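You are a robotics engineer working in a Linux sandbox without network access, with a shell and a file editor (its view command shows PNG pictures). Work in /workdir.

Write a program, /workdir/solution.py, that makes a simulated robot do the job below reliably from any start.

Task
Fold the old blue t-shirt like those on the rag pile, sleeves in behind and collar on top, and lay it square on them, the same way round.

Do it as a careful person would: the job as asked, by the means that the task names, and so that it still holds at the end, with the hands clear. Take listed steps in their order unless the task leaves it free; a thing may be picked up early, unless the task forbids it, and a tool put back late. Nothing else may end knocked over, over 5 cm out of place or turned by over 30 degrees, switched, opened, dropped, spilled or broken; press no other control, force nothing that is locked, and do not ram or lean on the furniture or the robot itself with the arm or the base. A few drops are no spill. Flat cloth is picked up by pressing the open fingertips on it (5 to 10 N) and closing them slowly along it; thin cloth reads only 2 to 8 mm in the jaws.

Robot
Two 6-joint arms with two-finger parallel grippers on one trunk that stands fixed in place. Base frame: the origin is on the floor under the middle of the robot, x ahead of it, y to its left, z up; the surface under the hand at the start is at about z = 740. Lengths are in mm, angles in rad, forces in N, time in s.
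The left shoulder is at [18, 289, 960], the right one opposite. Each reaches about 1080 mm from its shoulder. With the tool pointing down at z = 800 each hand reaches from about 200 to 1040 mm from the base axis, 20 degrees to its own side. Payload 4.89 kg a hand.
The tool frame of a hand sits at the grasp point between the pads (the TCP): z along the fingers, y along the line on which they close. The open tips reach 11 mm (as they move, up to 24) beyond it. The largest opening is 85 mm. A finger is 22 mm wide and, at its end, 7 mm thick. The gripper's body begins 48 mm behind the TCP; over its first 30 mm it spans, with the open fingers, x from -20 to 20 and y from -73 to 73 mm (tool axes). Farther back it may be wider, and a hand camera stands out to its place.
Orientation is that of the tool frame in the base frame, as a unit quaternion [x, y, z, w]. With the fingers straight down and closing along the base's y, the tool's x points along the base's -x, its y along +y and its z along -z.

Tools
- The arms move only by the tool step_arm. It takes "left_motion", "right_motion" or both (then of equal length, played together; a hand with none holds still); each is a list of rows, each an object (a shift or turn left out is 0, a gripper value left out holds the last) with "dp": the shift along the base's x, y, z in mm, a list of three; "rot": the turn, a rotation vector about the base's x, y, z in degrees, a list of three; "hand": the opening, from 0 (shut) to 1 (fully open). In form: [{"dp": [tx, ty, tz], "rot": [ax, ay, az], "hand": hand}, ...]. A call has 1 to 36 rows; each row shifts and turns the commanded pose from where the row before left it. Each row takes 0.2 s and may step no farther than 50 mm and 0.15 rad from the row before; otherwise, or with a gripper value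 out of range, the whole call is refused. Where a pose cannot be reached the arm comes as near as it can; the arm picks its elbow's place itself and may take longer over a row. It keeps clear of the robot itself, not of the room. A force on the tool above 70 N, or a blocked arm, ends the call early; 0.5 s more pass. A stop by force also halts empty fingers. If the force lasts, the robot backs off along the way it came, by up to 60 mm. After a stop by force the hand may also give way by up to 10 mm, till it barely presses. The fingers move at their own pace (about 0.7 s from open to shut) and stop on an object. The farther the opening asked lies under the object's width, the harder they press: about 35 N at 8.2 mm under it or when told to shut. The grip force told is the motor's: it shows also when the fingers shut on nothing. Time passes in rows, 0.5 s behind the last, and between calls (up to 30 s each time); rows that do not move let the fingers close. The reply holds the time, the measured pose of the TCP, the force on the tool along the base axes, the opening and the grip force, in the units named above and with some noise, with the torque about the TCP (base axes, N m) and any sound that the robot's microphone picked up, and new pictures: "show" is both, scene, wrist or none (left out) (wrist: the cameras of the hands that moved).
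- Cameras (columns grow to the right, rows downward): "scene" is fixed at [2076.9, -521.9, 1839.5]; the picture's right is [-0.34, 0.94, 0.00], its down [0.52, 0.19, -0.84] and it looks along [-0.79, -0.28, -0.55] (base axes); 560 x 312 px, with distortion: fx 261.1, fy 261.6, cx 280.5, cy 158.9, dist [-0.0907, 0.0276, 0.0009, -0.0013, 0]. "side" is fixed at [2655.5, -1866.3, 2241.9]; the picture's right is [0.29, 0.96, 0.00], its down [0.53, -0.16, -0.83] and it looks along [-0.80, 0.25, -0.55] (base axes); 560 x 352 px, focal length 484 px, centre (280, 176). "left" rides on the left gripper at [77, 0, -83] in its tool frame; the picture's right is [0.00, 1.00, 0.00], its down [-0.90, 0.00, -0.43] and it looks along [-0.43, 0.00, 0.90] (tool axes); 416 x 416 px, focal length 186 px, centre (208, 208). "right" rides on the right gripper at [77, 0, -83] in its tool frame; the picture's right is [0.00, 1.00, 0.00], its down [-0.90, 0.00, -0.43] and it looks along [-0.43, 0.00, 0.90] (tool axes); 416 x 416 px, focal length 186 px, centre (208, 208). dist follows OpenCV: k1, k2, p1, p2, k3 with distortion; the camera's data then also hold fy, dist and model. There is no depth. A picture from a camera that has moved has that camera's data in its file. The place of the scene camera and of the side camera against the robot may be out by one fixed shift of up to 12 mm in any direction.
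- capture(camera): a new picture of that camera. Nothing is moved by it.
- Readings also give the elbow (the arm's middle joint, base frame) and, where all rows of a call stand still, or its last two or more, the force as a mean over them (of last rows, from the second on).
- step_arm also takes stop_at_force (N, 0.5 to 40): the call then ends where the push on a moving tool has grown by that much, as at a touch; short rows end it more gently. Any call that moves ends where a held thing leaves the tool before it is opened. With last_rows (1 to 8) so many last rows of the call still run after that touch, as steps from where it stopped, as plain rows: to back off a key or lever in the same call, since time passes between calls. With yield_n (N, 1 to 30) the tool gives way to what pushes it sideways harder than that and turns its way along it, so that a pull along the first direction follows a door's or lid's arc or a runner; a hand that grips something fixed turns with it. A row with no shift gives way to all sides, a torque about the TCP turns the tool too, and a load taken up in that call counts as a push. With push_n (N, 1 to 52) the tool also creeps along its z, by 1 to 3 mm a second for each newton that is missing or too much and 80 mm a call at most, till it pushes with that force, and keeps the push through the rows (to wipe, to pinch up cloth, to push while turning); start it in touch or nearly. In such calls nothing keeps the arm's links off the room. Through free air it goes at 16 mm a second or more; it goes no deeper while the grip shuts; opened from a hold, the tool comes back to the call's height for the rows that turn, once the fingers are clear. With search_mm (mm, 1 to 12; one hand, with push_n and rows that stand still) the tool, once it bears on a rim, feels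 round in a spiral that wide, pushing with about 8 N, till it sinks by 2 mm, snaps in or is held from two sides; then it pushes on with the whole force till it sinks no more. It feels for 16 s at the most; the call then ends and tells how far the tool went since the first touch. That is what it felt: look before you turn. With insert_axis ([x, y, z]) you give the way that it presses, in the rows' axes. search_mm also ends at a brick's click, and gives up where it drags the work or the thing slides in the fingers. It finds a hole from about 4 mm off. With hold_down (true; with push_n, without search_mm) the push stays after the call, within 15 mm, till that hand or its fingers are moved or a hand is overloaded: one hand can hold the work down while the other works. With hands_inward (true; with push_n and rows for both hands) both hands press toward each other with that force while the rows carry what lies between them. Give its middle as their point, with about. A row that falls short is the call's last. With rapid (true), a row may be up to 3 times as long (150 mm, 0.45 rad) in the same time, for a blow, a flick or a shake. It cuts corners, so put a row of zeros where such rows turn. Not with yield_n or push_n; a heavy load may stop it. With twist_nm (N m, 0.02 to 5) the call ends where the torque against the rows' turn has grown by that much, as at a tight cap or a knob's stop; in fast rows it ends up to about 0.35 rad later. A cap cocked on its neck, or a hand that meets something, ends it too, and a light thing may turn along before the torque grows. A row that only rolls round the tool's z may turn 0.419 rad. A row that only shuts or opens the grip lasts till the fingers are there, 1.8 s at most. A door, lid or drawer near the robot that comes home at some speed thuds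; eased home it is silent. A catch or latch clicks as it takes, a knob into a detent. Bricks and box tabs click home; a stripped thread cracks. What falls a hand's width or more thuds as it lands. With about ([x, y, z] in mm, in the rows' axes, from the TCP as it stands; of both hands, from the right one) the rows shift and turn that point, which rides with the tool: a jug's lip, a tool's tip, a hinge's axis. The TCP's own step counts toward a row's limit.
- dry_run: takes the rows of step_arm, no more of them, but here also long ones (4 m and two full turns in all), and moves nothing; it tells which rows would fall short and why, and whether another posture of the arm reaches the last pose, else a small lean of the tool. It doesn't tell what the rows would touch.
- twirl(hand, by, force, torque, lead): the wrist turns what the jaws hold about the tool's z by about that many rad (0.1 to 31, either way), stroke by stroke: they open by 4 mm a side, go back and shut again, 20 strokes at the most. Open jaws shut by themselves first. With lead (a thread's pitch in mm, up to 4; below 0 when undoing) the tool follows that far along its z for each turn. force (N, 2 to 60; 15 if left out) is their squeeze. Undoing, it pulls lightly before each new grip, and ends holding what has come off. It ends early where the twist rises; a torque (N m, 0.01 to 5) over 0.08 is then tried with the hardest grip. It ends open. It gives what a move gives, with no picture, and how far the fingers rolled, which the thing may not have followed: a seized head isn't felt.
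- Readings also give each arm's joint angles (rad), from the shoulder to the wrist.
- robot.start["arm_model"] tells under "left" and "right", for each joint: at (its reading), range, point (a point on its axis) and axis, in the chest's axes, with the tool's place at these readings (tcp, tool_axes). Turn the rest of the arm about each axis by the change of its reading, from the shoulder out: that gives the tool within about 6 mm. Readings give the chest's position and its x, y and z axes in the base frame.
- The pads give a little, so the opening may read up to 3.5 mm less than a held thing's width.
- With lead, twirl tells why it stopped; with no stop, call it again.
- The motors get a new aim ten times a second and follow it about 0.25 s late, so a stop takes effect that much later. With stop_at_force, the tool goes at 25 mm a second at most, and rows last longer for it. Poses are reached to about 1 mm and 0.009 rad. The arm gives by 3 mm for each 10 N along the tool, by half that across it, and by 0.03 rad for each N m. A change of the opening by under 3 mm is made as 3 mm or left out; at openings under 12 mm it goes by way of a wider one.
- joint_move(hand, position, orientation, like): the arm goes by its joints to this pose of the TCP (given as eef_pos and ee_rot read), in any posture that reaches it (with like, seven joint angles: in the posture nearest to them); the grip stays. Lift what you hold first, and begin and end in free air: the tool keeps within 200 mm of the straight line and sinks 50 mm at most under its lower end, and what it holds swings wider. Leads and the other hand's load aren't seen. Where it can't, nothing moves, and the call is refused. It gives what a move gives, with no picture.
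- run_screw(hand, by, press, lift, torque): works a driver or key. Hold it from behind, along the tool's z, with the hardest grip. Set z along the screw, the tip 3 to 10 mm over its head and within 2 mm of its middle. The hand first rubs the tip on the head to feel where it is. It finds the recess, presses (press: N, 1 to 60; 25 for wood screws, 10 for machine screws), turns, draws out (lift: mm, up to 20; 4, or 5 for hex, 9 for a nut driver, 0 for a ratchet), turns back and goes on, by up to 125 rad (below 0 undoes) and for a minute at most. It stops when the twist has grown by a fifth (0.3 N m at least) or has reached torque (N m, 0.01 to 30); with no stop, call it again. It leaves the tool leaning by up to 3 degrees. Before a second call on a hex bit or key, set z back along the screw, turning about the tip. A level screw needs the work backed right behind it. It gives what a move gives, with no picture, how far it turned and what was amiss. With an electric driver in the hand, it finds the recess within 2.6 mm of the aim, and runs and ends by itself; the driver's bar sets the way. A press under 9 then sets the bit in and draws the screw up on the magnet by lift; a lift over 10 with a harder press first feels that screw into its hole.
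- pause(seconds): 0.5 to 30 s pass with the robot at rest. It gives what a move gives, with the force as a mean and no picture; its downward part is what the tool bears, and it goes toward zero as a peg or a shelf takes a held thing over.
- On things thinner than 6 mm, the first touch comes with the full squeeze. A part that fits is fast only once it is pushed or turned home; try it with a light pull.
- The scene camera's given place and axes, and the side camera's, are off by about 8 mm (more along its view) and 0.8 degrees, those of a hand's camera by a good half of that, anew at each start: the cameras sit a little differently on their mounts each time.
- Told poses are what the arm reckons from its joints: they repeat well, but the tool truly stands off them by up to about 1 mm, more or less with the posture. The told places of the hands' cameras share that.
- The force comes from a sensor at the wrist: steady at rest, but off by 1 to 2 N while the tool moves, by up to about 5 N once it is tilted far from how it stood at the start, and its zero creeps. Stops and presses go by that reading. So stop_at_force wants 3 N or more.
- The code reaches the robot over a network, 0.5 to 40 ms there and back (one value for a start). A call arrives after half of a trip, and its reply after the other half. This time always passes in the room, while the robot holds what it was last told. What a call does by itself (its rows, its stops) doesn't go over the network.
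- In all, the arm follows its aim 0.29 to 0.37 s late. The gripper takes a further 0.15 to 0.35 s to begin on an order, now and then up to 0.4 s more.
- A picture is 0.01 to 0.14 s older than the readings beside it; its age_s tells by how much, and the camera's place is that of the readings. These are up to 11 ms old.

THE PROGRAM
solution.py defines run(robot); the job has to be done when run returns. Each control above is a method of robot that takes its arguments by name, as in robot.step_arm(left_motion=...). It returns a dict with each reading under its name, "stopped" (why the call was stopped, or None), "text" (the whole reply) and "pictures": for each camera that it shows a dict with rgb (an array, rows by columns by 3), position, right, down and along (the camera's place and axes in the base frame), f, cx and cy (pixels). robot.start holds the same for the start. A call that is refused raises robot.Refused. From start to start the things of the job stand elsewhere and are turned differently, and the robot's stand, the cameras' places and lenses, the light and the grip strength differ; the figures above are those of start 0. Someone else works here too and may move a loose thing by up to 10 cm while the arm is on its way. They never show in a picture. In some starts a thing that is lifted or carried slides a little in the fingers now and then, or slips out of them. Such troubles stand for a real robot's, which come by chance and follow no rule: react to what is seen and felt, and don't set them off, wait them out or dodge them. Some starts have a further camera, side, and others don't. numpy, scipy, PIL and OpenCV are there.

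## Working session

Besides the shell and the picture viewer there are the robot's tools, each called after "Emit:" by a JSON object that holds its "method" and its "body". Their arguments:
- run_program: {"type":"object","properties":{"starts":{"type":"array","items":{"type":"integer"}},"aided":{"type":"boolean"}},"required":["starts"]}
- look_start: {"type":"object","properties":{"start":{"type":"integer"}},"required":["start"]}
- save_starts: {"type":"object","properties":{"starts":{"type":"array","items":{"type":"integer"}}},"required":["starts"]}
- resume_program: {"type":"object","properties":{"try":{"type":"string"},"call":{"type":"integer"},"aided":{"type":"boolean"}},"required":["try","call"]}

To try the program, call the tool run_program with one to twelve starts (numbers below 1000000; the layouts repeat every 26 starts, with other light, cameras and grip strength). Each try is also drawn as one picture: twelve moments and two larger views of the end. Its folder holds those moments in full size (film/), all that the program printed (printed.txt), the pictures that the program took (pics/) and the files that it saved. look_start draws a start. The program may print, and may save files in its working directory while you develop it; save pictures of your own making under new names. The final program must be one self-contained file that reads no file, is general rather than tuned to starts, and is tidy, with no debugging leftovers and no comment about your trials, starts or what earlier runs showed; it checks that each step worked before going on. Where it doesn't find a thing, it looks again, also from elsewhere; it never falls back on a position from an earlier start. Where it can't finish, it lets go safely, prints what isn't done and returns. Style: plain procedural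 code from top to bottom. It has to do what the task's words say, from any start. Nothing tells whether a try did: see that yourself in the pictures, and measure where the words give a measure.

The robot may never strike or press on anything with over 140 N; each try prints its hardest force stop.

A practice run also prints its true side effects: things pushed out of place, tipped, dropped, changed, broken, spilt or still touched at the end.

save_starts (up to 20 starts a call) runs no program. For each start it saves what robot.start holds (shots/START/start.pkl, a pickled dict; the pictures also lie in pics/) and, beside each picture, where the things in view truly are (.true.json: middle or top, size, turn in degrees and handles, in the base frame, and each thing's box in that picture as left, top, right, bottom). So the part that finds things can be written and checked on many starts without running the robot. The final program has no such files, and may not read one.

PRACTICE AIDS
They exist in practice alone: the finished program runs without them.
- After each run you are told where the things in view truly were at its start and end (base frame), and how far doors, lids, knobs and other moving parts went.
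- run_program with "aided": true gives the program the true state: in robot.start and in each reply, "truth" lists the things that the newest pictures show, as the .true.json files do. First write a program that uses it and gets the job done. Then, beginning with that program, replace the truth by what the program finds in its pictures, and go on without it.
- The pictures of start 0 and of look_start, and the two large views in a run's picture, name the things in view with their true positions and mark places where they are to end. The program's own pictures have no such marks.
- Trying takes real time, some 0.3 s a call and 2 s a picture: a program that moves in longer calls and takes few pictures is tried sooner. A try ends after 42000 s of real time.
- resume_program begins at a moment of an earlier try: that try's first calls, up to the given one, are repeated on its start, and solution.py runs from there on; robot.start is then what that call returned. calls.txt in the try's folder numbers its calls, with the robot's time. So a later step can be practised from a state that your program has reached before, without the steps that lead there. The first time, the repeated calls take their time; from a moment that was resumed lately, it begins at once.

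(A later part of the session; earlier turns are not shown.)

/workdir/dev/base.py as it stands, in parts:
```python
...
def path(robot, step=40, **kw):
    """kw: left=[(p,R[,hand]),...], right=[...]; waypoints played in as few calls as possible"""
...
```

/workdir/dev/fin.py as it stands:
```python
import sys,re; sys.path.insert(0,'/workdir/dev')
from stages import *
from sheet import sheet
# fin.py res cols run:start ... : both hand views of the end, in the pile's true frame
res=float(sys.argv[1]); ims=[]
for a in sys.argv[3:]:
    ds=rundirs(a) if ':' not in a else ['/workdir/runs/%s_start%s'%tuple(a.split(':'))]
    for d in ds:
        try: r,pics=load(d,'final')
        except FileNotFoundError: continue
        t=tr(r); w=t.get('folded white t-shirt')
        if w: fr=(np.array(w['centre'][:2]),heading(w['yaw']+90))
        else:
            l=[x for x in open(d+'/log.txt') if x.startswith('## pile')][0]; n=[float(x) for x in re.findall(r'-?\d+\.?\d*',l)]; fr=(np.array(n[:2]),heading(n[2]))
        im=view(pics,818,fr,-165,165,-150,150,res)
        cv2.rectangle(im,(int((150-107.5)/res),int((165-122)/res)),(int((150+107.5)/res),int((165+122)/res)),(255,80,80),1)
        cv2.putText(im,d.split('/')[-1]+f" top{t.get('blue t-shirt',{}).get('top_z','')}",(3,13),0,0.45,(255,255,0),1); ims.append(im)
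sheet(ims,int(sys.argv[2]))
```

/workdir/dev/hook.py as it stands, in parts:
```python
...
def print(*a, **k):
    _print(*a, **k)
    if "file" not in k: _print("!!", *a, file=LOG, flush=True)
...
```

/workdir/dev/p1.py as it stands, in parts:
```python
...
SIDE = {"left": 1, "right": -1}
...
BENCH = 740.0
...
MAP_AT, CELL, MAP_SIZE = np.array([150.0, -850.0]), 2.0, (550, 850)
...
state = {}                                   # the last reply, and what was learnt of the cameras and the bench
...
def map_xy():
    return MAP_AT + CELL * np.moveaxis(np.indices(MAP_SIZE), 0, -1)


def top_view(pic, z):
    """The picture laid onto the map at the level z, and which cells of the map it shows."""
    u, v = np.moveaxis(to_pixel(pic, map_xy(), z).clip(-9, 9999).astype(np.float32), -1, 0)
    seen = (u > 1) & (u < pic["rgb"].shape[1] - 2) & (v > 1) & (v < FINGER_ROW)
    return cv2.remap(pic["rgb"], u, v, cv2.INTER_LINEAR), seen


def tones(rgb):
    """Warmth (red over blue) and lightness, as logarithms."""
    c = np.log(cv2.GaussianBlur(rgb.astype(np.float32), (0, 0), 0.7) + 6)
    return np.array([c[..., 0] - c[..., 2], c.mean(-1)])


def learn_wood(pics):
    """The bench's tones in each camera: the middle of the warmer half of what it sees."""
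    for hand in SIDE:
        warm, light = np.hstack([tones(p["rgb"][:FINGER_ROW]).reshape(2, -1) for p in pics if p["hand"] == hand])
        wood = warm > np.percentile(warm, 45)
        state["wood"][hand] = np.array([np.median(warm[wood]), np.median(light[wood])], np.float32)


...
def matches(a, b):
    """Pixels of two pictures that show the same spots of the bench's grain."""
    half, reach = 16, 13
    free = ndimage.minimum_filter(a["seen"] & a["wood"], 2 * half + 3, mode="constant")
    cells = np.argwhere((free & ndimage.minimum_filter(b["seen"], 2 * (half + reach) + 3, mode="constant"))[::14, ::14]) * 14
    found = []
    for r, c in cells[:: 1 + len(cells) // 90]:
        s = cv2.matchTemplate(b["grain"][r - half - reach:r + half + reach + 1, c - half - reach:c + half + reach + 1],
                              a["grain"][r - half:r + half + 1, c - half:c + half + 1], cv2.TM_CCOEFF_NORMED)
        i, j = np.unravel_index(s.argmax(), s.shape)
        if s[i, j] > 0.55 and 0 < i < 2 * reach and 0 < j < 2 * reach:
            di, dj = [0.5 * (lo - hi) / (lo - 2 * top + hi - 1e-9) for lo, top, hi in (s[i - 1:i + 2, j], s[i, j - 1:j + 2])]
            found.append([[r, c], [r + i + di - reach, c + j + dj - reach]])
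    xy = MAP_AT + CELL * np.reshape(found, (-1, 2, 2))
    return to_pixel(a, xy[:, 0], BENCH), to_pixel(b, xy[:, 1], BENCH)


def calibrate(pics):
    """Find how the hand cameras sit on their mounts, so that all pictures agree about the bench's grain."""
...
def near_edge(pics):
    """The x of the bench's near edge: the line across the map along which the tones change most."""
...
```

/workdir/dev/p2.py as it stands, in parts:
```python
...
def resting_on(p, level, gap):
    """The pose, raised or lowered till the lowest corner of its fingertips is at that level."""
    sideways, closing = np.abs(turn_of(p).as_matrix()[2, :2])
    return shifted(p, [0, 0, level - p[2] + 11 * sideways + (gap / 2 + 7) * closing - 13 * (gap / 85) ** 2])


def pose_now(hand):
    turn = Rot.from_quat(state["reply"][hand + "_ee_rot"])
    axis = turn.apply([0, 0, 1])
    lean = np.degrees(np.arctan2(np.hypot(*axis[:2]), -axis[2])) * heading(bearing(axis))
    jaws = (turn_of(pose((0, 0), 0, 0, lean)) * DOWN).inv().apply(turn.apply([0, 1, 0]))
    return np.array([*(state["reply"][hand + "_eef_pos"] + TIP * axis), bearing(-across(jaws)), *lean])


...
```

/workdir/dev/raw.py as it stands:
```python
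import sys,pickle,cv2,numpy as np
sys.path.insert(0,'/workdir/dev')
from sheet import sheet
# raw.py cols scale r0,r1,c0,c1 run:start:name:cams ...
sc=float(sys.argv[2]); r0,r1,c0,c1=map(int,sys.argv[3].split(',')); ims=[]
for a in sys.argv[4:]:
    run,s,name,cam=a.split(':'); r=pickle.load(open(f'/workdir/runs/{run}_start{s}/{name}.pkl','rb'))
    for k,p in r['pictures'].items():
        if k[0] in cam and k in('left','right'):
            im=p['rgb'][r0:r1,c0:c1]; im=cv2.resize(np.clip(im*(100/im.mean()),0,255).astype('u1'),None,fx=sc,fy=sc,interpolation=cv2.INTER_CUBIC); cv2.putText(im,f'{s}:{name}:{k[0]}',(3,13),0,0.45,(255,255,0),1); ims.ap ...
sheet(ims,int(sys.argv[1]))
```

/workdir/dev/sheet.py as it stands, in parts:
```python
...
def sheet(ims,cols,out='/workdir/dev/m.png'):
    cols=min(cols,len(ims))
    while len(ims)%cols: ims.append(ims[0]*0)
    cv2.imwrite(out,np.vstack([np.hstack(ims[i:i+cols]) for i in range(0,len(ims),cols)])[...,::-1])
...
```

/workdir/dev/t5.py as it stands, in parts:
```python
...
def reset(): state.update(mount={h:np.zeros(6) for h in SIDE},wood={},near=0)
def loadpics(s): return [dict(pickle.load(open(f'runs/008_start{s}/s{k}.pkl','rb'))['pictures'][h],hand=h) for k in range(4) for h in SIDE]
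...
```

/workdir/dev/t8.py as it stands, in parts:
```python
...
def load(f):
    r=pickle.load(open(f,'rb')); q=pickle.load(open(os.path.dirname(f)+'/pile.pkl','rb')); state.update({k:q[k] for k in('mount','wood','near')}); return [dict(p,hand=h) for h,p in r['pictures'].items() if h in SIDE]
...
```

View /workdir/dev/m.png

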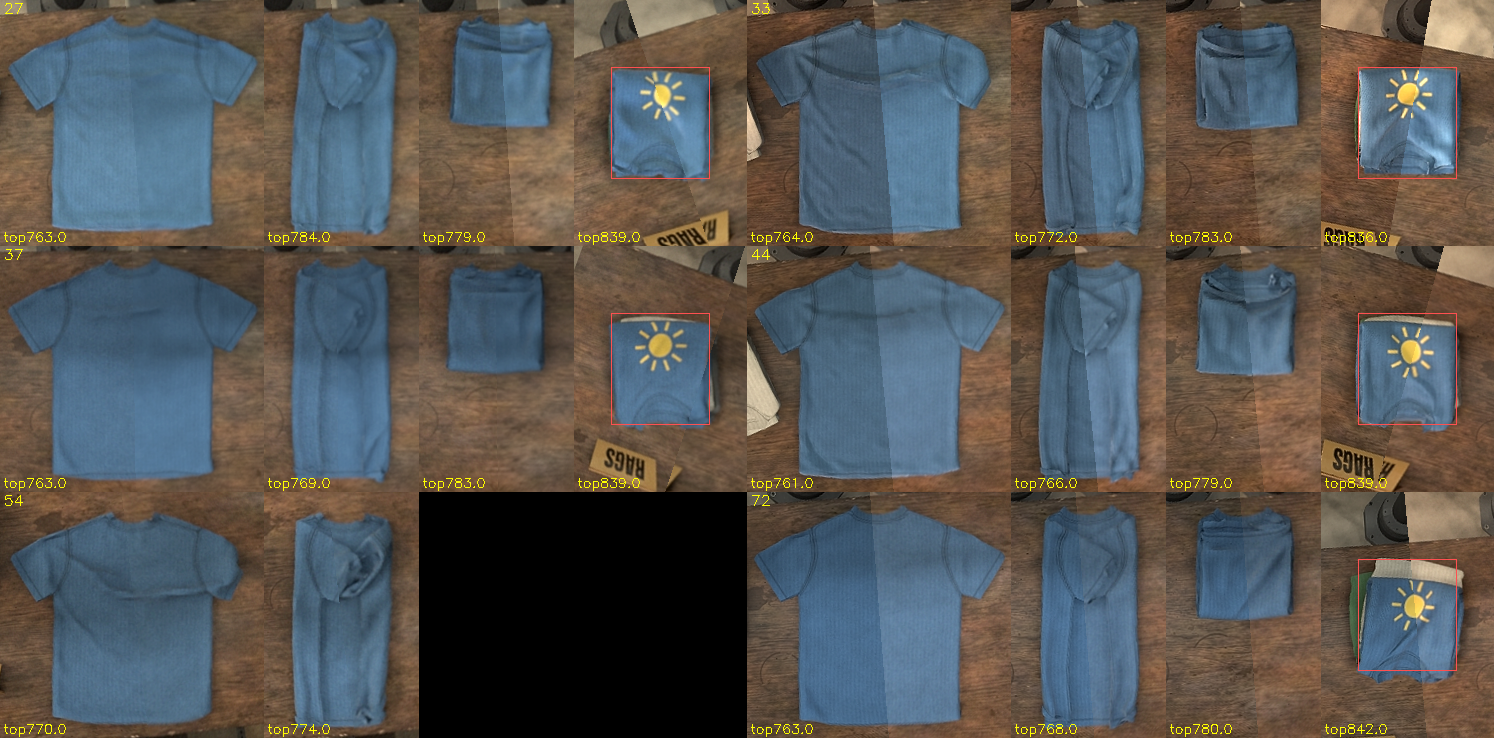

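```bash
cd /workdir && grep -n -A12 '^## strip' runs/019_start54/log.txt | head -22 | cut -c1-200; echo; sed -n '/^## pile/,/^## flat/p' runs/019_start54/log.txt | cut -c1-170; echo == 72; grep -B9 -A12 '^!!' runs/019_start72/log.txt | cut -c1-170; echo == 33;  grep -B7 -A12 '^!!' runs/019_start33/log.txt | cut -c1-170; python3 - <<'E'
import glob,pickle
prev=None
for f in sorted(glob.glob('/workdir/runs/019_start72/c0*.pkl')):
    r=pickle.load(open(f,'rb')); T={t['name']:t for t in r['truth']}
    if 'folded white t-shirt' in T:
        c=(T['folded white t-shirt']['centre'],T['folded white t-shirt']['yaw'])
        if c!=prev: print(f[-8:],c); prev=c
E
```

```text
72:## strip (array([435.2, 123. ]), -8.0) 477.51 211.15
73-48 fold_half/take t=123.8 real=1359 l[897, 156, 883] F0.2 gap47.3 g0 r[872, -34, 884] F0.1 gap46.8 g0 
74-   close left 319 [0.7 1.1 2.5]
75-   close right 327 [1.8 2.  2.3]
76-   grips [(8, array([6, 6]), array([909.3, 133.5])), (8, array([6, 6]), array([893.9, -17.8]))]
77-49 fold_half/take t=125.5 real=1369 l[898, 144, 809] F2.5 gap47.3 g0 r[881, -24, 811] F3.5 gap46.8 g0 stopped in row 5 (right hand): the force on the tool passed its limit at 70 N (the readings are
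78-!! While folding the shirt in half: a move was stopped: stopped in row 5 (right hand): the force on the tool passed its limit at 70 N (the readings are from after the stop); the commanded pose is n
79-50 work/withdraw t=127.7 real=1377 l[898, 144, 927] F0.4 gap42.4 g0 r[879, -25, 931] F0.0 gap42.9 g0  stops so far: 1, the hardest at 70 N
80-51 work/look_at_shirt t=131.0 real=1383 l[621, 198, 1133] F0.3 gap85.3 g0 r[621, -20, 1134] F0.4 gap84.8 g0  stops so far: 1, the hardest at 70 N
81:## strip (array([436. , 122.8]), -7.9) 476.61 211.08
82-52 fold_half/take t=133.7 real=1388 l[897, 156, 884] F0.4 gap47.3 g0 r[870, -35, 883] F0.6 gap46.8 g0  stops so far: 1, the hardest at 70 N
83-   close left 316 [0.7 1.3 2. ]
84-   close right 328 [1.7 2.  2. ]
85-   grips [(8, array([6, 6]), array([908.8, 133.9])), (8, array([6, 6]), array([894.5, -17.6]))]
86-53 fold_half/take t=135.4 real=1399 l[898, 143, 808] F0.2 gap47.3 g0 r[881, -23, 811] F1.9 gap46.8 g0 stopped in row 5 (right hand): the force on the tool passed its limit at 70 N (the readings are
87-!! While folding the shirt in half: a move was stopped: stopped in row 5 (right hand): the force on the tool passed its limit at 70 N (the readings are from after the stop); the commanded pose is n
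88-54 work/withdraw t=137.7 real=1408 l[897, 143, 927] F0.2 gap42.4 g0 r[880, -24, 932] F0.2 gap42.9 g0  stops so far: 2, the hardest at 70 N
89-55 work/look_at_shirt t=140.0 real=1413 l[620, 200, 1133] F0.1 gap85.3 g0 r[621, -19, 1134] F0.4 gap85.3 g0  stops so far: 2, the hardest at 70 N
90:## strip (array([434.8, 123. ]), -7.9) 476.97 210.54
91-56 fold_half/take t=143.1 real=1420 l[896, 156, 883] F0.5 gap47.3 g0 r[869, -34, 883] F0.3 gap47.3 g0  stops so far: 2, the hardest at 70 N
92-   close left 320 [0.7 1.2 2. ]
93-   close right 330 [1.4 1.9 2. ]

## pile (array([ 453.2, -305.1]), 7.7) 798.35 [1.  0.1] near 234.0 place (array([420., 124.]), -6.0)
6 do_job/look_at_shirt t=14.4 real=29 l[620, 209, 1134] F0.8 gap85.3 g0 r[619, -10, 1133] F-0.2 gap85.3 g0 
   flat? 213.0 213.0
7 spread/take t=17.3 real=34 l[507, 263, 885] F0.9 gap36.9 g0 r[633, 123, 885] F0.1 gap37.2 g0 
   close left 432 [0.6 0.9 2.3]
   close right 375 [0.4 0.7 1.4]
   grips [(0, array([0, 0]), array([510.7, 274.1])), (0, array([0, 0]), array([642.9, 127.7]))]
8 spread/take t=19.3 real=52 l[506, 264, 765] F2.7 gap36.9 g1 r[632, 124, 765] F2.0 gap37.2 g0 
9 spread/take t=20.5 real=84 l[507, 264, 765] F6.2 gap36.9 g1 r[632, 124, 765] F6.0 gap37.7 g1 
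10 spread/take t=23.0 real=164 l[501, 249, 767] F3.7 gap2.1 g31 r[617, 120, 766] F5.1 gap5.7 g4 
11 spread/carry t=28.0 real=288 l[896, 255, 1214] F-1.8 gap2.1 g31 r[858, -105, 1214] F-0.6 gap3.1 g31 
12 spread/carry t=32.7 real=386 l[498, 298, 770] F-1.1 gap2.1 g31 r[460, -61, 769] F-0.5 gap3.1 g31 
13 spread/let_go t=34.0 real=410 l[498, 298, 771] F0.4 gap34.3 g0 r[460, -61, 770] F2.2 gap34.3 g0 
14 spread/let_go t=36.3 real=432 l[470, 299, 868] F-0.9 gap34.1 g0 r[429, -57, 865] F-0.2 gap34.3 g0 
15 work/look_at_shirt t=38.7 real=437 l[620, 209, 1134] F-0.4 gap85.3 g0 r[620, -11, 1134] F-0.1 gap84.8 g0 
   flat? 21.0 39.0
## flat (array([418.9, 119.2]), -6.4)
== 72
31 work/look_at_shirt t=79.5 real=1091 l[621, 130, 1134] F-0.1 gap84.7 g0 r[619, -89, 1135] F-0.4 gap84.7 g0 
   flank? [102, 104, 103, 103, 104, 109, 110, 109, 104]
   sleeve? 273.0
32 fold_sleeve/take t=83.4 real=1099 l[500, 440, 1004] F0.5 gap84.7 g0 r[552, -190, 886] F0.4 gap30.7 g0 
   close right 303 [0.7 0.9 1.3]
   grips [(0, array([0, 0]), array([ 549.6, -199.6]))]
33 fold_sleeve/take t=85.2 real=1110 r[552, -189, 771] F17.1 gap30.4 g0 
34 fold_sleeve/take t=86.4 real=1138 r[552, -190, 773] F12.1 gap30.7 g0 
35 fold_sleeve/take t=88.7 real=1193 r[555, -179, 771] F1.7 gap0.0 g0 
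!! While folding the right sleeve in: the fingers shut on nothing.
36 work/withdraw t=91.0 real=1222 l[499, 440, 1123] F0.1 gap42.9 g0 r[556, -179, 891] F-0.4 gap42.9 g0 
37 work/look_at_shirt t=94.8 real=1229 l[620, 122, 1134] F0.4 gap85.3 g0 r[620, -98, 1134] F-0.5 gap84.7 g0 
   sleeve? 270.0
38 fold_sleeve/take t=98.7 real=1236 l[500, 439, 1004] F0.2 gap85.3 g0 r[555, -188, 885] F0.3 gap30.7 g0 
   close right 300 [0.7 0.9 1.3]
   grips [(0, array([0, 0]), array([ 553.3, -196.2]))]
39 fold_sleeve/take t=100.5 real=1252 r[555, -188, 766] F3.5 gap30.7 g0 
40 fold_sleeve/take t=101.8 real=1285 r[556, -187, 765] F6.3 gap30.7 g0 
41 fold_sleeve/take t=104.3 real=1354 r[558, -176, 766] F4.2 gap3.2 g13 
42 fold_sleeve/carry t=108.2 real=1465 r[580, 126, 776] F0.1 gap2.9 g12 
43 fold_sleeve/let_go t=109.7 real=1501 r[580, 126, 776] F0.1 gap28.1 g0 
44 fold_sleeve/let_go t=111.9 real=1524 r[583, 163, 882] F-0.4 gap28.1 g0 
== 33
   flank? [100, 101, 105, 112, 115, 122, 126, 135, 155]
24 fold_flank/take t=61.5 real=687 l[909, 210, 886] F-0.2 gap27.8 g0 r[500, -439, 1004] F0.2 gap85.1 g0 
   close left 447 [0.8 1.9 2.7]
   grips [(0, array([0, 0]), array([909.2, 198.1]))]
25 fold_flank/take t=63.3 real=699 l[910, 191, 769] F5.7 gap27.8 g0 
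26 fold_flank/take t=64.5 real=722 l[910, 191, 769] F6.6 gap27.8 g0 
27 fold_flank/take t=66.9 real=772 l[912, 180, 769] F5.7 gap0.0 g3 
!! While folding the left side in: the fingers shut on nothing.
28 work/withdraw t=70.0 real=822 l[911, 179, 886] F-0.6 gap42.2 g0 r[499, -439, 1124] F-0.4 gap42.5 g0 
29 work/look_at_shirt t=73.5 real=828 l[620, 130, 1133] F-0.5 gap85.1 g0 r[620, -91, 1134] F-0.1 gap85.1 g0 
   flank? [100, 101, 107, 113, 115, 120, 124, 131, 154]
30 fold_flank/take t=77.0 real=835 l[907, 209, 886] F-0.4 gap26.6 g0 r[500, -440, 1005] F0.0 gap85.1 g0 
   close left 451 [1.3 1.9 2. ]
   grips [(0, array([0, 0]), array([916.5, 194.6]))]
31 fold_flank/take t=78.9 real=846 l[917, 188, 769] F5.4 gap27.4 g1 
32 fold_flank/take t=80.1 real=862 l[918, 188, 768] F7.0 gap27.4 g0 
33 fold_flank/take t=82.5 real=898 l[918, 177, 769] F5.3 gap1.9 g9 
34 fold_flank/carry t=84.8 real=942 l[912, 87, 778] F-1.8 gap1.5 g8 
35 fold_flank/let_go t=86.0 real=965 l[912, 87, 778] F-1.5 gap27.8 g0 
36 fold_flank/let_go t=88.3 real=999 l[900, 54, 884] F-1.7 gap27.8 g0 
c001.pkl ([619.0, -331.0, 792.0], -95.0)
c034.pkl ([620.0, -330.0, 797.0], -95.0)
c035.pkl ([613.0, -312.0, 812.0], -103.0)
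c037.pkl ([617.0, -332.0, 792.0], -97.0)
c040.pkl ([620.0, -322.0, 825.0], -96.0)
c041.pkl ([611.0, -321.0, 799.0], -103.0)
c045.pkl ([612.0, -323.0, 792.0], -103.0)
```

```bash
cd /workdir && python3 dev/raw.py 4 0.9 0,416,0,416 019:54:c048:lr 019:54:c050:lr 019:54:c051:lr 019:54:c052:lr 2>&1 | tail -1 ; ls runs/019_start54/c04* runs/019_start54/c05*| tr '\n' ' '; python3 dev/raw.py 4 0.9 0,416,0,416 019:54:c048:lr 019:54:c051:lr; sed -n 48,50p runs/019_start54/calls.txt | cut -c1-600; python3 - <<'E'
import pickle
r=pickle.load(open('/workdir/runs/019_start54/c048.pkl','rb')); print(r['text'][:1500])
E
```

```text
FileNotFoundError: [Errno 2] No such file or directory: '/workdir/runs/019_start54/c050.pkl'
runs/019_start54/c040.pkl runs/019_start54/c042.pkl runs/019_start54/c043.pkl runs/019_start54/c044.pkl runs/019_start54/c045.pkl runs/019_start54/c046.pkl runs/019_start54/c047.pkl runs/019_start54/c048.pkl runs/019_start54/c051.pkl runs/019_start54/c052.pkl runs/019_start54/c055.pkl runs/019_start54/c056.pkl runs/019_start54/c059.pkl 48 123.8 s step_arm
49 125.5 s step_arm
50 127.7 s step_arm
clock: 123.8
left_eef_pos: [896.6, 155.5, 883.1]
left_ee_rot: [0.753, 0.654, -0.053, 0.046]
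left_force: [0.4, 0.3, 0.2]
left_torque: [-0.03, 0.07, -0.01]
left_finger_gap: 47.3
left_grip_force: 0.2
left_joint angles: [0.113, 1.068, 0.0, 0.609, 1.674, 1.429, -1.599]
left_elbow: [429.0, 370.8, 1165.1]
right_eef_pos: [871.5, -34.0, 883.8]
right_ee_rot: [-0.655, 0.753, 0.047, 0.051]
right_force: [-0.2, 0.1, 0.1]
right_torque: [0.0, -0.06, 0.01]
right_finger_gap: 46.8
right_grip_force: 0.0
right_joint angles: [0.258, 1.108, 0.0, 0.543, 1.702, 1.442, -1.169]
right_elbow: [426.0, -316.0, 1150.0]
left joints allow a turn about the tool's z of: [1.396, -4.538]
right joints allow a turn about the tool's z of: [4.189, -1.745]
chest position: [0.3, -0.0, 960.0]
chest axes: [[1.0, 0.0, 0.0], [0.0, 1.0, 0.0], [0.0, 0.0, 1.0]]
```

View /workdir/dev/m.png

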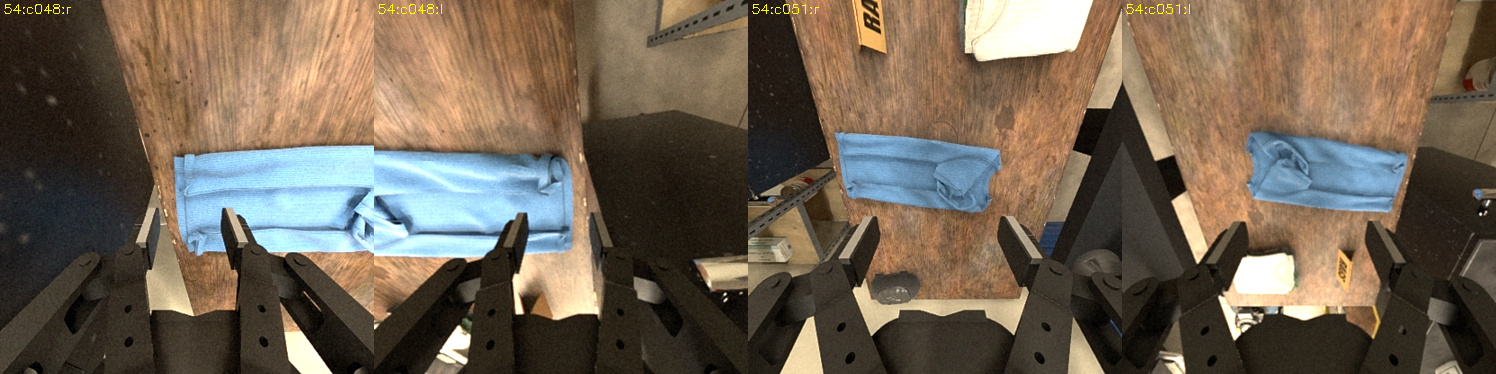

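```bash
cd /workdir && python3 - <<'E'
import sys; sys.path.insert(0,'dev')
from t5 import *
ims=[]
for s in range(26):
    im=cv2.imread(f'shots/{s}/pics/000_scene.png')[:,:,::-1]; j=json.load(open(f'shots/{s}/pics/000_scene.json'))
    A=np.array([j['right'],j['down'],j['along']]); 
    def px(p): c=A@(np.array(p)-j['position']); return np.array([j['cx'],j['cy']])+j['f']*c[:2]/c[2]
    c=px([800,0,760]); h=int(j['f']*750/np.linalg.norm(np.array([800,0,760])-j['position']))
    M=np.array([[110/h,0,110-c[0]*110/h],[0,110/h,85-c[1]*110/h]]); o=cv2.warpAffine(np.ascontiguousarray(im),M,(220,170),flags=cv2.INTER_CUBIC)
    cv2.putText(o,str(s),(3,13),0,0.5,(255,255,0),1); ims.append(o)
sheet(ims,7)
for s in (2,5,6,7,8,9,15,24):
    reset(); pics=loadpics(s); learn_wood(pics[2:]); calibrate(pics); n=near_edge(pics)
    change, count = np.zeros(MAP_SIZE[0]), np.zeros(MAP_SIZE[0])
    for pic in pics:
        rgb, seen = top_view(pic, BENCH)
        warm, light = ndimage.gaussian_filter(tones(rgb), (0, 1.5, 3), order=(0, 1, 0))
        usable = ndimage.minimum_filter(seen, 13, mode="constant") & (np.abs(map_xy()[..., 1]) < 480)
        change += (np.minimum(np.hypot(2 * warm, light), 0.06) * usable).sum(1); count += usable.sum(1)
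    c=change/(count+100); k=int((n+600-150)/2); print(s,n,150+2*(k+c[k:].argmax()),c[k:].max().round(3),np.median(c[k:]).round(3))
E
```

```text
2 232.0 928 0.048 0.015
5 280.0 980 0.047 0.014
6 330.0 1028 0.045 0.013
7 428.0 1130 0.042 0.012
8 330.0 1030 0.043 0.014
9 378.0 1078 0.042 0.013
15 330.0 1028 0.047 0.015
24 282.0 978 0.047 0.012
```

View /workdir/dev/m.png

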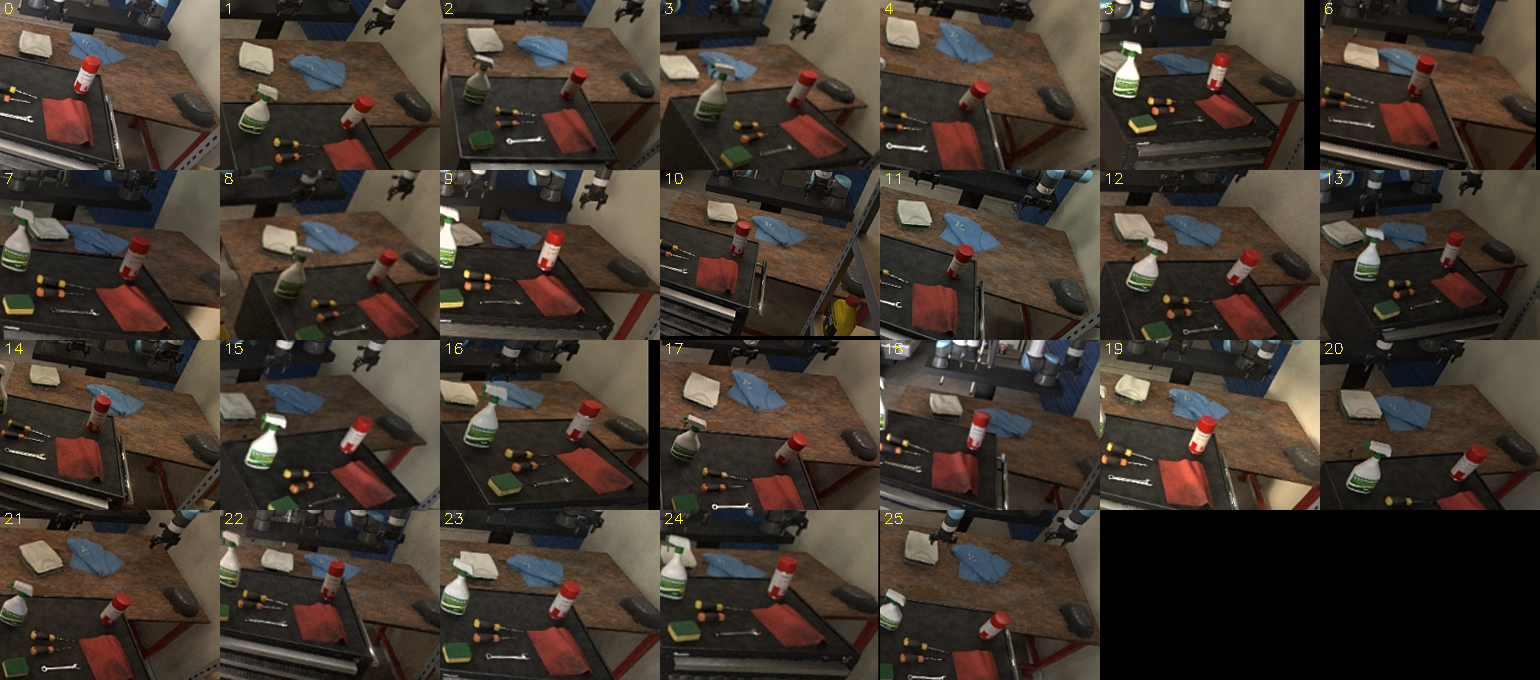

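```bash
cd /workdir && for d in runs/018_* runs/019_*; do echo $d $(grep -h '^## pile ' $d/log.txt | sed 's/.*place//; s/array//') $(grep -h '^## flat' $d/log.txt| sed 's/array//') $(grep -m1 -h 'grips' $d/log.txt | grep -o '(-\?[0-9]*, array' | tr -d 'ary,(') $(grep -h 'spread/carry' $d/log.txt | tail -1 | grep -o 'gap[0-9.]*') $(grep -h 'flat?' $d/log.txt | tail -1); done; python3 dev/raw.py 6 0.6 0,416,0,416 019:33:c007:l 019:33:c010:l 019:33:c011:l 019:33:c012:l 019:33:c013:l 019:33:c014:l 019:54:c007:l 019:54:c010:l 019:54:c011:l 019:54:c012:l 019:54:c013:l 019:54:c014:l 019:37:c007:l 019:37:c010:l 019:37:c011:l 019:37:c012:l 019:37:c013:l 019:37:c014:l
```

```text
runs/018_start28 (([400., 132.]), -14.0) ## flat (([405.1, 132.5]), -15.0) gap3.2 gap3.2 flat? 17.0 17.0
runs/018_start34 (([410., 180.]), -14.0) ## flat (([413. , 178.3]), -14.6) gap3.7 gap3.9 flat? 16.0 16.0
runs/018_start35 (([402., 20.]), -2.0) ## flat (([403.8, 23.8]), -3.3) gap3.1 gap3.1 flat? 16.0 16.0
runs/018_start38 (([400., 84.]), -10.0) ## flat (([407.3, 86. ]), -10.2) gap2.8 gap3.5 flat? 13.0 14.0
runs/018_start41 (([400., 20.]), -2.0) ## flat (([402.9, 21.9]), -3.1) gap4.0 gap3.6 flat? 17.0 17.0
runs/018_start46 (([462., 100.]), -12.0) ## flat (([460.3, 97.9]), -12.8) gap3.2 gap3.2 flat? 18.0 18.0
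runs/019_start27 (([400., 48.]), -2.0) ## flat (([399. , 54.1]), -4.0) 0 0 gap3.1 gap3.1 flat? 14.0 15.0
runs/019_start33 (([448., 88.]), -4.0) ## flat (([452.3, 82.8]), -5.0) 0 0 gap1.9 gap3.3 flat? 19.0 31.0
runs/019_start37 (([400., 20.]), 0.0) ## flat (([404.6, 19.7]), -0.8) 0 0 gap2.8 gap3.6 flat? 13.0 15.0
runs/019_start44 (([448., 76.]), -4.0) ## flat (([451.7, 78. ]), -5.6) 0 16 gap3.2 gap2.8 flat? 16.0 16.0
runs/019_start54 (([420., 124.]), -6.0) ## flat (([418.9, 119.2]), -6.4) 0 0 gap2.1 gap3.1 flat? 21.0 39.0
runs/019_start72 (([452., 80.]), -4.0) ## flat (([456.5, 82.2]), -4.5) 0 0 gap2.9 gap2.9 flat? 17.0 17.0
```

View /workdir/dev/m.png

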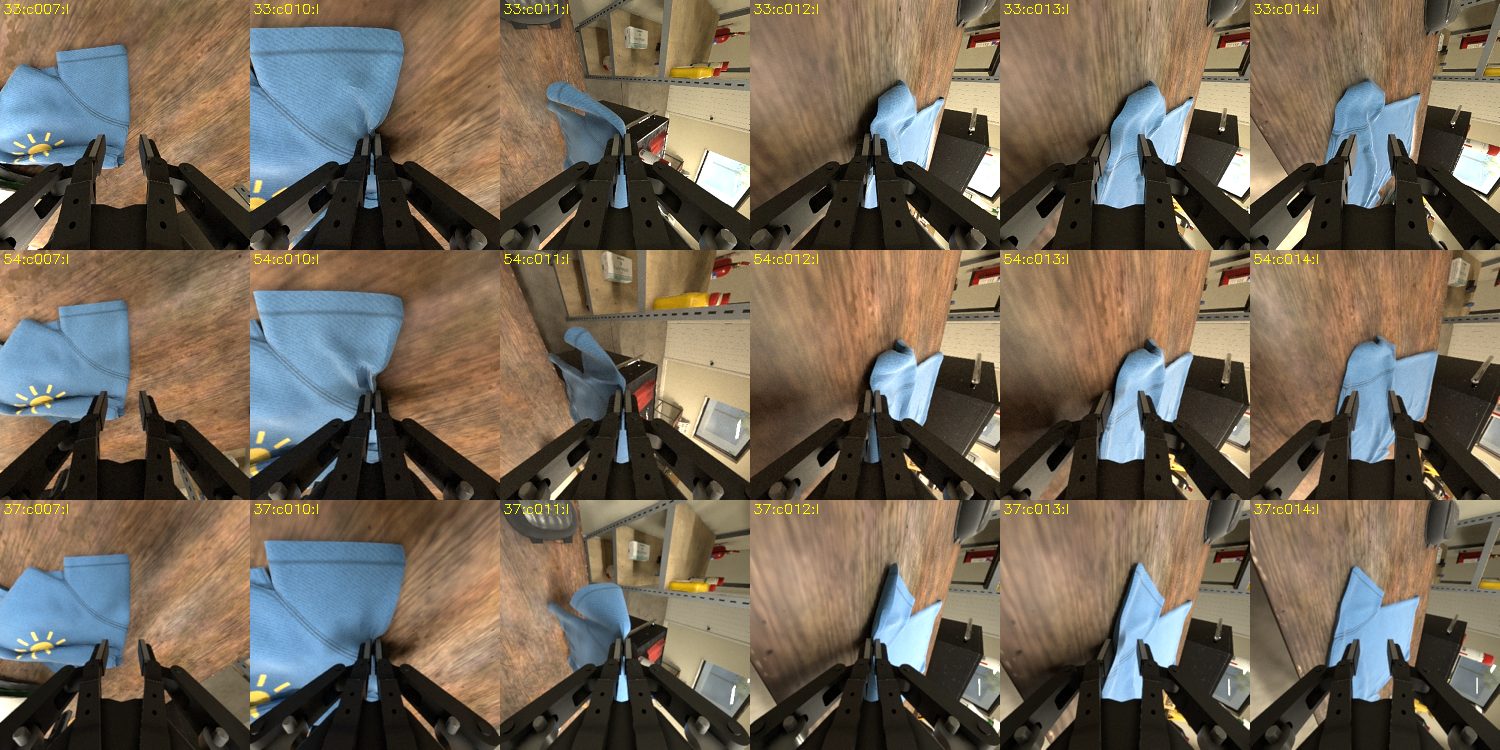

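```bash
cd /workdir && python3 dev/raw.py 5 0.72 0,300,0,416 019:33:c023:l 019:33:c024:l 019:33:c026:l 019:33:c027:l 019:33:c030:l 019:33:c033:l 019:33:c034:l 019:33:c036:l 019:33:c037:l 019:33:c053:l; grep -h 'flank?' runs/019_*/log.txt runs/018_*/log.txt | awk '{print}' | paste - - - - | cut -c1-260 | sed 's/flank? //g; s/, / /g'
```

```text
   [105 107 103 103 104 107 136 167 173]	   [105 106 103 103 105 107 107 107 104]	   [101 103 107 111 115 118 125 154 168]	   [102 104 107 111 113 113 114 114 113]
   [100 101 105 112 115 122 126 135 155]	   [100 101 107 113 115 120 124 131 154]	   [100 101 107 114 116 121 122 120 115]	   [108 109 108 110 110 121 128 142 152]
   [107 108 109 109 109 104 104 103 97]	   [93 93 96 100 104 110 117 161 170]	   [92 95 95 100 105 107 110 110 108]	   [108 109 109 109 113 115 132 158 165]
   [108 109 109 110 111 112 110 109 103]	   [105 105 102 103 103 106 129 169 173]	   [104 104 102 103 104 107 109 108 108]	   [103 105 107 109 111 119 125 152 164]
   [102 105 106 110 112 112 113 112 110]	   [105 104 104 108 113 115 120 150 150]	   [104 105 105 107 107 105 102 101 99]	   [106 107 108 111 113 119 130 146 165]
   [107 107 108 110 110 110 108 106 102]	   [103 104 102 103 103 108 118 166 175]	   [102 104 103 103 104 109 110 109 104]	   [101 104 105 106 107 115 144 165 173]
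   [101 104 105 105 106 107 107 105 103]	   [104 102 102 102 102 104 108 155 159]	   [104 102 102 102 103 102 103 104 103]	   [104 105 107 113 114 121 130 139 144]
   [103 106 108 111 111 107 104 101 95]	   [106 106 104 104 106 109 116 163 170]	   [107 107 104 102 105 108 108 108 107]	   [104 107 107 108 113 121 133 146 162]
   [104 107 107 109 110 109 108 106 102]	   [103 103 102 102 103 107 122 160 171]	   [102 102 102 102 103 107 109 108 107]	   [101 103 104 106 111 113 137 162 168]
   [101 103 104 106 108 108 107 106 104]	   [106 107 104 104 106 109 115 148 164]	   [105 106 104 105 107 109 109 108 106]	   [106 106 107 107 110 117 124 132 135]
   [106 107 107 108 106 98 96 96 90]	   [101 102 101 102 102 106 120 170 171]	   [101 102 100 102 102 104 105 105 105]	   [103 104 107 108 109 122 145 167 172]
   [103 104 107 107 107 109 110 108 106]	   [104 105 103 103 106 109 116 162 171]	   [104 105 103 105 107 107 107 107 105]	   [103 104 106 105 111 119 149 171 171]
   [103 104 106 106 108 109 109 109 107]			
```

View /workdir/dev/m.png

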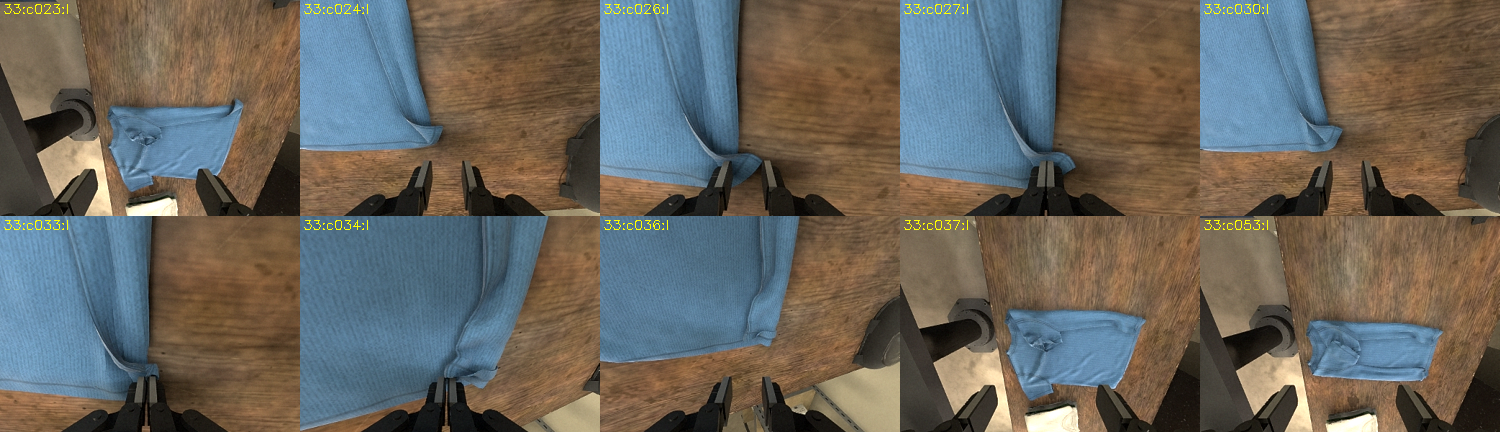

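```bash
cd /workdir && cat > dev/t12.py <<'E'
import sys,pickle,glob,collections
exec(open('/workdir/dev/p1.py').read()+open('/workdir/dev/p2.py').read())
out=collections.defaultdict(list)
for run in sys.argv[1:]:
  for d in sorted(glob.glob('/workdir/runs/%s_*'%run)):
    L=[l.split() for l in open(d+'/log.txt') if l.split()[0].isdigit()]
    for i,l in enumerate(L):
        if l[1].endswith('/take') and i>=3 and all(x[1]==l[1] for x in L[i-3:i]):
            a,b=[pickle.load(open(f'{d}/c{int(x[0]):03d}.pkl','rb')) for x in L[i-1:i+1]]
            for h in SIDE:
                if not any(t.startswith(h[0]+'[') for t in l): continue
                hs=[]
                for r in(a,b):
                    state['reply']=r; p=pose_now(h); hs.append(p[2]-resting_on(p,BENCH,r[h+'_finger_gap'])[2])
                g=b[h+'_finger_gap']
                if L[i+1][1].endswith('carry'): g=pickle.load(open(f'{d}/c{int(L[i+1][0]):03d}.pkl','rb'))[h+'_finger_gap']
                out[l[1]].append((round(hs[0],1),round(hs[1],1),g,d.split('start')[-1]+h[0]))
for k,v in out.items(): print(k,' '.join(f'{s}:{a}/{b}>{g}' for a,b,g,s in sorted(v)),'\n')
E
python3 dev/t12.py 018 019
```

```text
spread/take 44r:2.7/1.4>2.8 35l:2.8/2.1>3.1 72l:2.9/1.9>2.9 46r:2.9/1.9>3.2 44l:2.9/2.6>3.2 54l:2.9/2.7>2.1 41r:3.0/2.2>3.6 72r:3.1/2.0>2.9 54r:3.1/2.1>3.1 46l:3.1/2.3>3.2 34r:3.1/2.6>3.9 34l:3.2/2.1>3.7 33r:3.3/2.0>3.3 28l:3.3/2.2>3.6 35r:3.3/2.3>3.1 37l:3.3/2.5>2.8 33l:3.3/2.6>3.0 37r:3.4/2.4>3.6 38l:3.4/2.5>2.8 27l:3.4/2.6>3.1 41l:3.5/2.4>4.0 28r:3.6/2.7>3.2 38r:3.7/2.7>3.5 27r:4.4/3.6>3.1 

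fold_sleeve/take 28l:2.8/2.0>2.0 34l:2.8/2.0>2.8 46r:2.9/2.0>1.9 35r:2.9/2.1>1.9 41r:2.9/2.2>2.0 44r:2.9/2.2>2.1 44l:2.9/2.3>2.1 72r:2.9/2.5>2.9 72l:3.0/1.9>2.0 37r:3.0/2.0>2.0 27r:3.0/2.4>2.1 41l:3.1/2.3>2.4 46l:3.1/2.3>2.9 27l:3.1/2.4>2.1 34r:3.1/2.4>2.8 35l:3.2/2.2>1.9 38r:3.2/2.4>2.8 28r:3.2/2.6>2.4 37l:3.3/2.4>2.8 38l:3.5/2.4>2.0 33l:4.6/4.1>3.0 54l:4.7/3.5>2.3 54r:5.9/3.6>2.1 33r:6.6/4.6>2.2 72r:10.5/7.4>0.0 

fold_flank/take 37l:3.0/2.3>2.4 35l:3.2/2.4>2.4 44l:3.2/2.5>2.8 46r:3.2/3.2>2.9 72r:3.3/2.7>2.9 44r:3.5/2.7>2.3 38l:3.6/2.9>2.8 28l:3.7/2.8>3.2 54r:3.7/3.0>3.1 34l:3.7/3.1>2.3 37r:3.7/3.1>2.8 35r:3.7/3.5>3.1 72l:3.8/3.2>2.3 41r:3.9/3.0>2.8 27r:3.9/3.2>2.3 27l:3.9/3.3>2.3 41l:3.9/3.3>2.4 34r:3.9/3.4>2.8 46l:4.0/3.3>1.9 33r:4.5/3.8>4.1 28r:5.2/4.6>4.0 33l:5.5/4.9>1.5 38r:5.9/5.9>2.8 54l:6.0/4.7>3.6 33l:6.6/5.2>0.0 

fold_half/take 34l:0.7/0.0>6.0 27l:0.8/2.2>4.0 28l:0.9/1.9>3.6 44r:0.9/2.1>3.2 41r:0.9/2.2>4.8 37r:1.0/2.1>4.3 35r:1.0/2.5>4.0 34r:1.1/1.9>5.3 33r:1.1/2.2>4.8 35l:1.3/2.1>4.0 37l:1.3/3.2>4.1 72r:1.4/2.6>3.2 38l:1.5/1.7>4.8 41l:1.5/2.3>4.4 28r:1.6/2.4>4.4 38r:1.7/3.6>5.5 27r:1.9/2.8>5.7 33l:2.0/3.1>4.4 44l:2.1/3.2>3.9 72l:2.6/3.2>4.1 

turn_onto_pile/take 34l:0.7/1.0>4.4 72r:0.7/1.5>6.4 37r:0.8/1.4>7.6 37l:0.8/2.2>7.1 33r:0.9/1.7>5.9 34r:0.9/1.7>7.6 72l:0.9/3.4>6.7 44l:0.9/3.8>6.0 35r:1.0/2.1>6.8 38l:1.0/2.1>6.8 35l:1.0/2.9>6.8 27l:1.0/3.4>6.3 28r:1.1/1.4>5.2 44r:1.1/3.0>4.8 41l:1.2/3.6>7.2 41r:1.3/1.7>7.6 33l:1.3/2.1>4.1 27r:1.4/2.2>6.3 28l:1.4/3.5>6.4 38r:1.5/4.0>6.8 
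```

```bash
cd /workdir && python3 dev/fin.py 0.9 4 019:27 019:33 019:37 019:44; cp dev/m.png dev/m1.png; python3 dev/raw.py 4 0.8 0,300,0,416 019:33:c066:l 019:33:c068:l 019:33:c069:l 019:33:c071:l 019:44:c060:r 019:44:c062:r 019:44:c063:r 019:44:c065:r 2>&1 | tail -1; grep -n 'turn_onto' runs/019_start33/log.txt runs/019_start44/log.txt | cut -d' ' -f1,2 | tr '\n' ' '
```

```text
FileNotFoundError: [Errno 2] No such file or directory: '/workdir/runs/019_start33/c066.pkl'
runs/019_start33/log.txt:96:63 turn_onto_pile/look_at_pile runs/019_start33/log.txt:97:64 turn_onto_pile/look_at_pile runs/019_start33/log.txt:99:65 turn_onto_pile/take runs/019_start33/log.txt:103:66 turn_onto_pile/take runs/019_start33/log.txt:104:67 turn_onto_pile/take runs/019_start33/log.txt:105:68 turn_onto_pile/take runs/019_start33/log.txt:106:69 turn_onto_pile/carry runs/019_start33/log.txt:107:70 turn_onto_pile/carry runs/019_start33/log.txt:108:71 turn_onto_pile/carry runs/019_start33/log.txt:109:72 turn_onto_pile/let_go runs/019_start33/log.txt:110:73 turn_onto_pile/let_go runs/019_start44/log.txt:86:57 turn_onto_pile/look_at_pile runs/019_start44/log.txt:87:58 turn_onto_pile/look_at_pile runs/019_start44/log.txt:89:59 turn_onto_pile/take runs/019_start44/log.txt:93:60 turn_onto_pile/take runs/019_start44/log.txt:94:61 turn_onto_pile/take runs/019_start44/log.txt:95:62 turn_onto_pile/take runs/019_start44/log.txt:96:63 turn_onto_pile/carry runs/019_start44/log.txt:97:64 turn_onto_pile/carry runs/019_start44/log.txt:98:65 turn_onto_pile/carry runs/019_start44/log.txt:99:66 turn_onto_pile/let_go runs/019_start44/log.txt:100:67 turn_onto_pile/let_go 
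```

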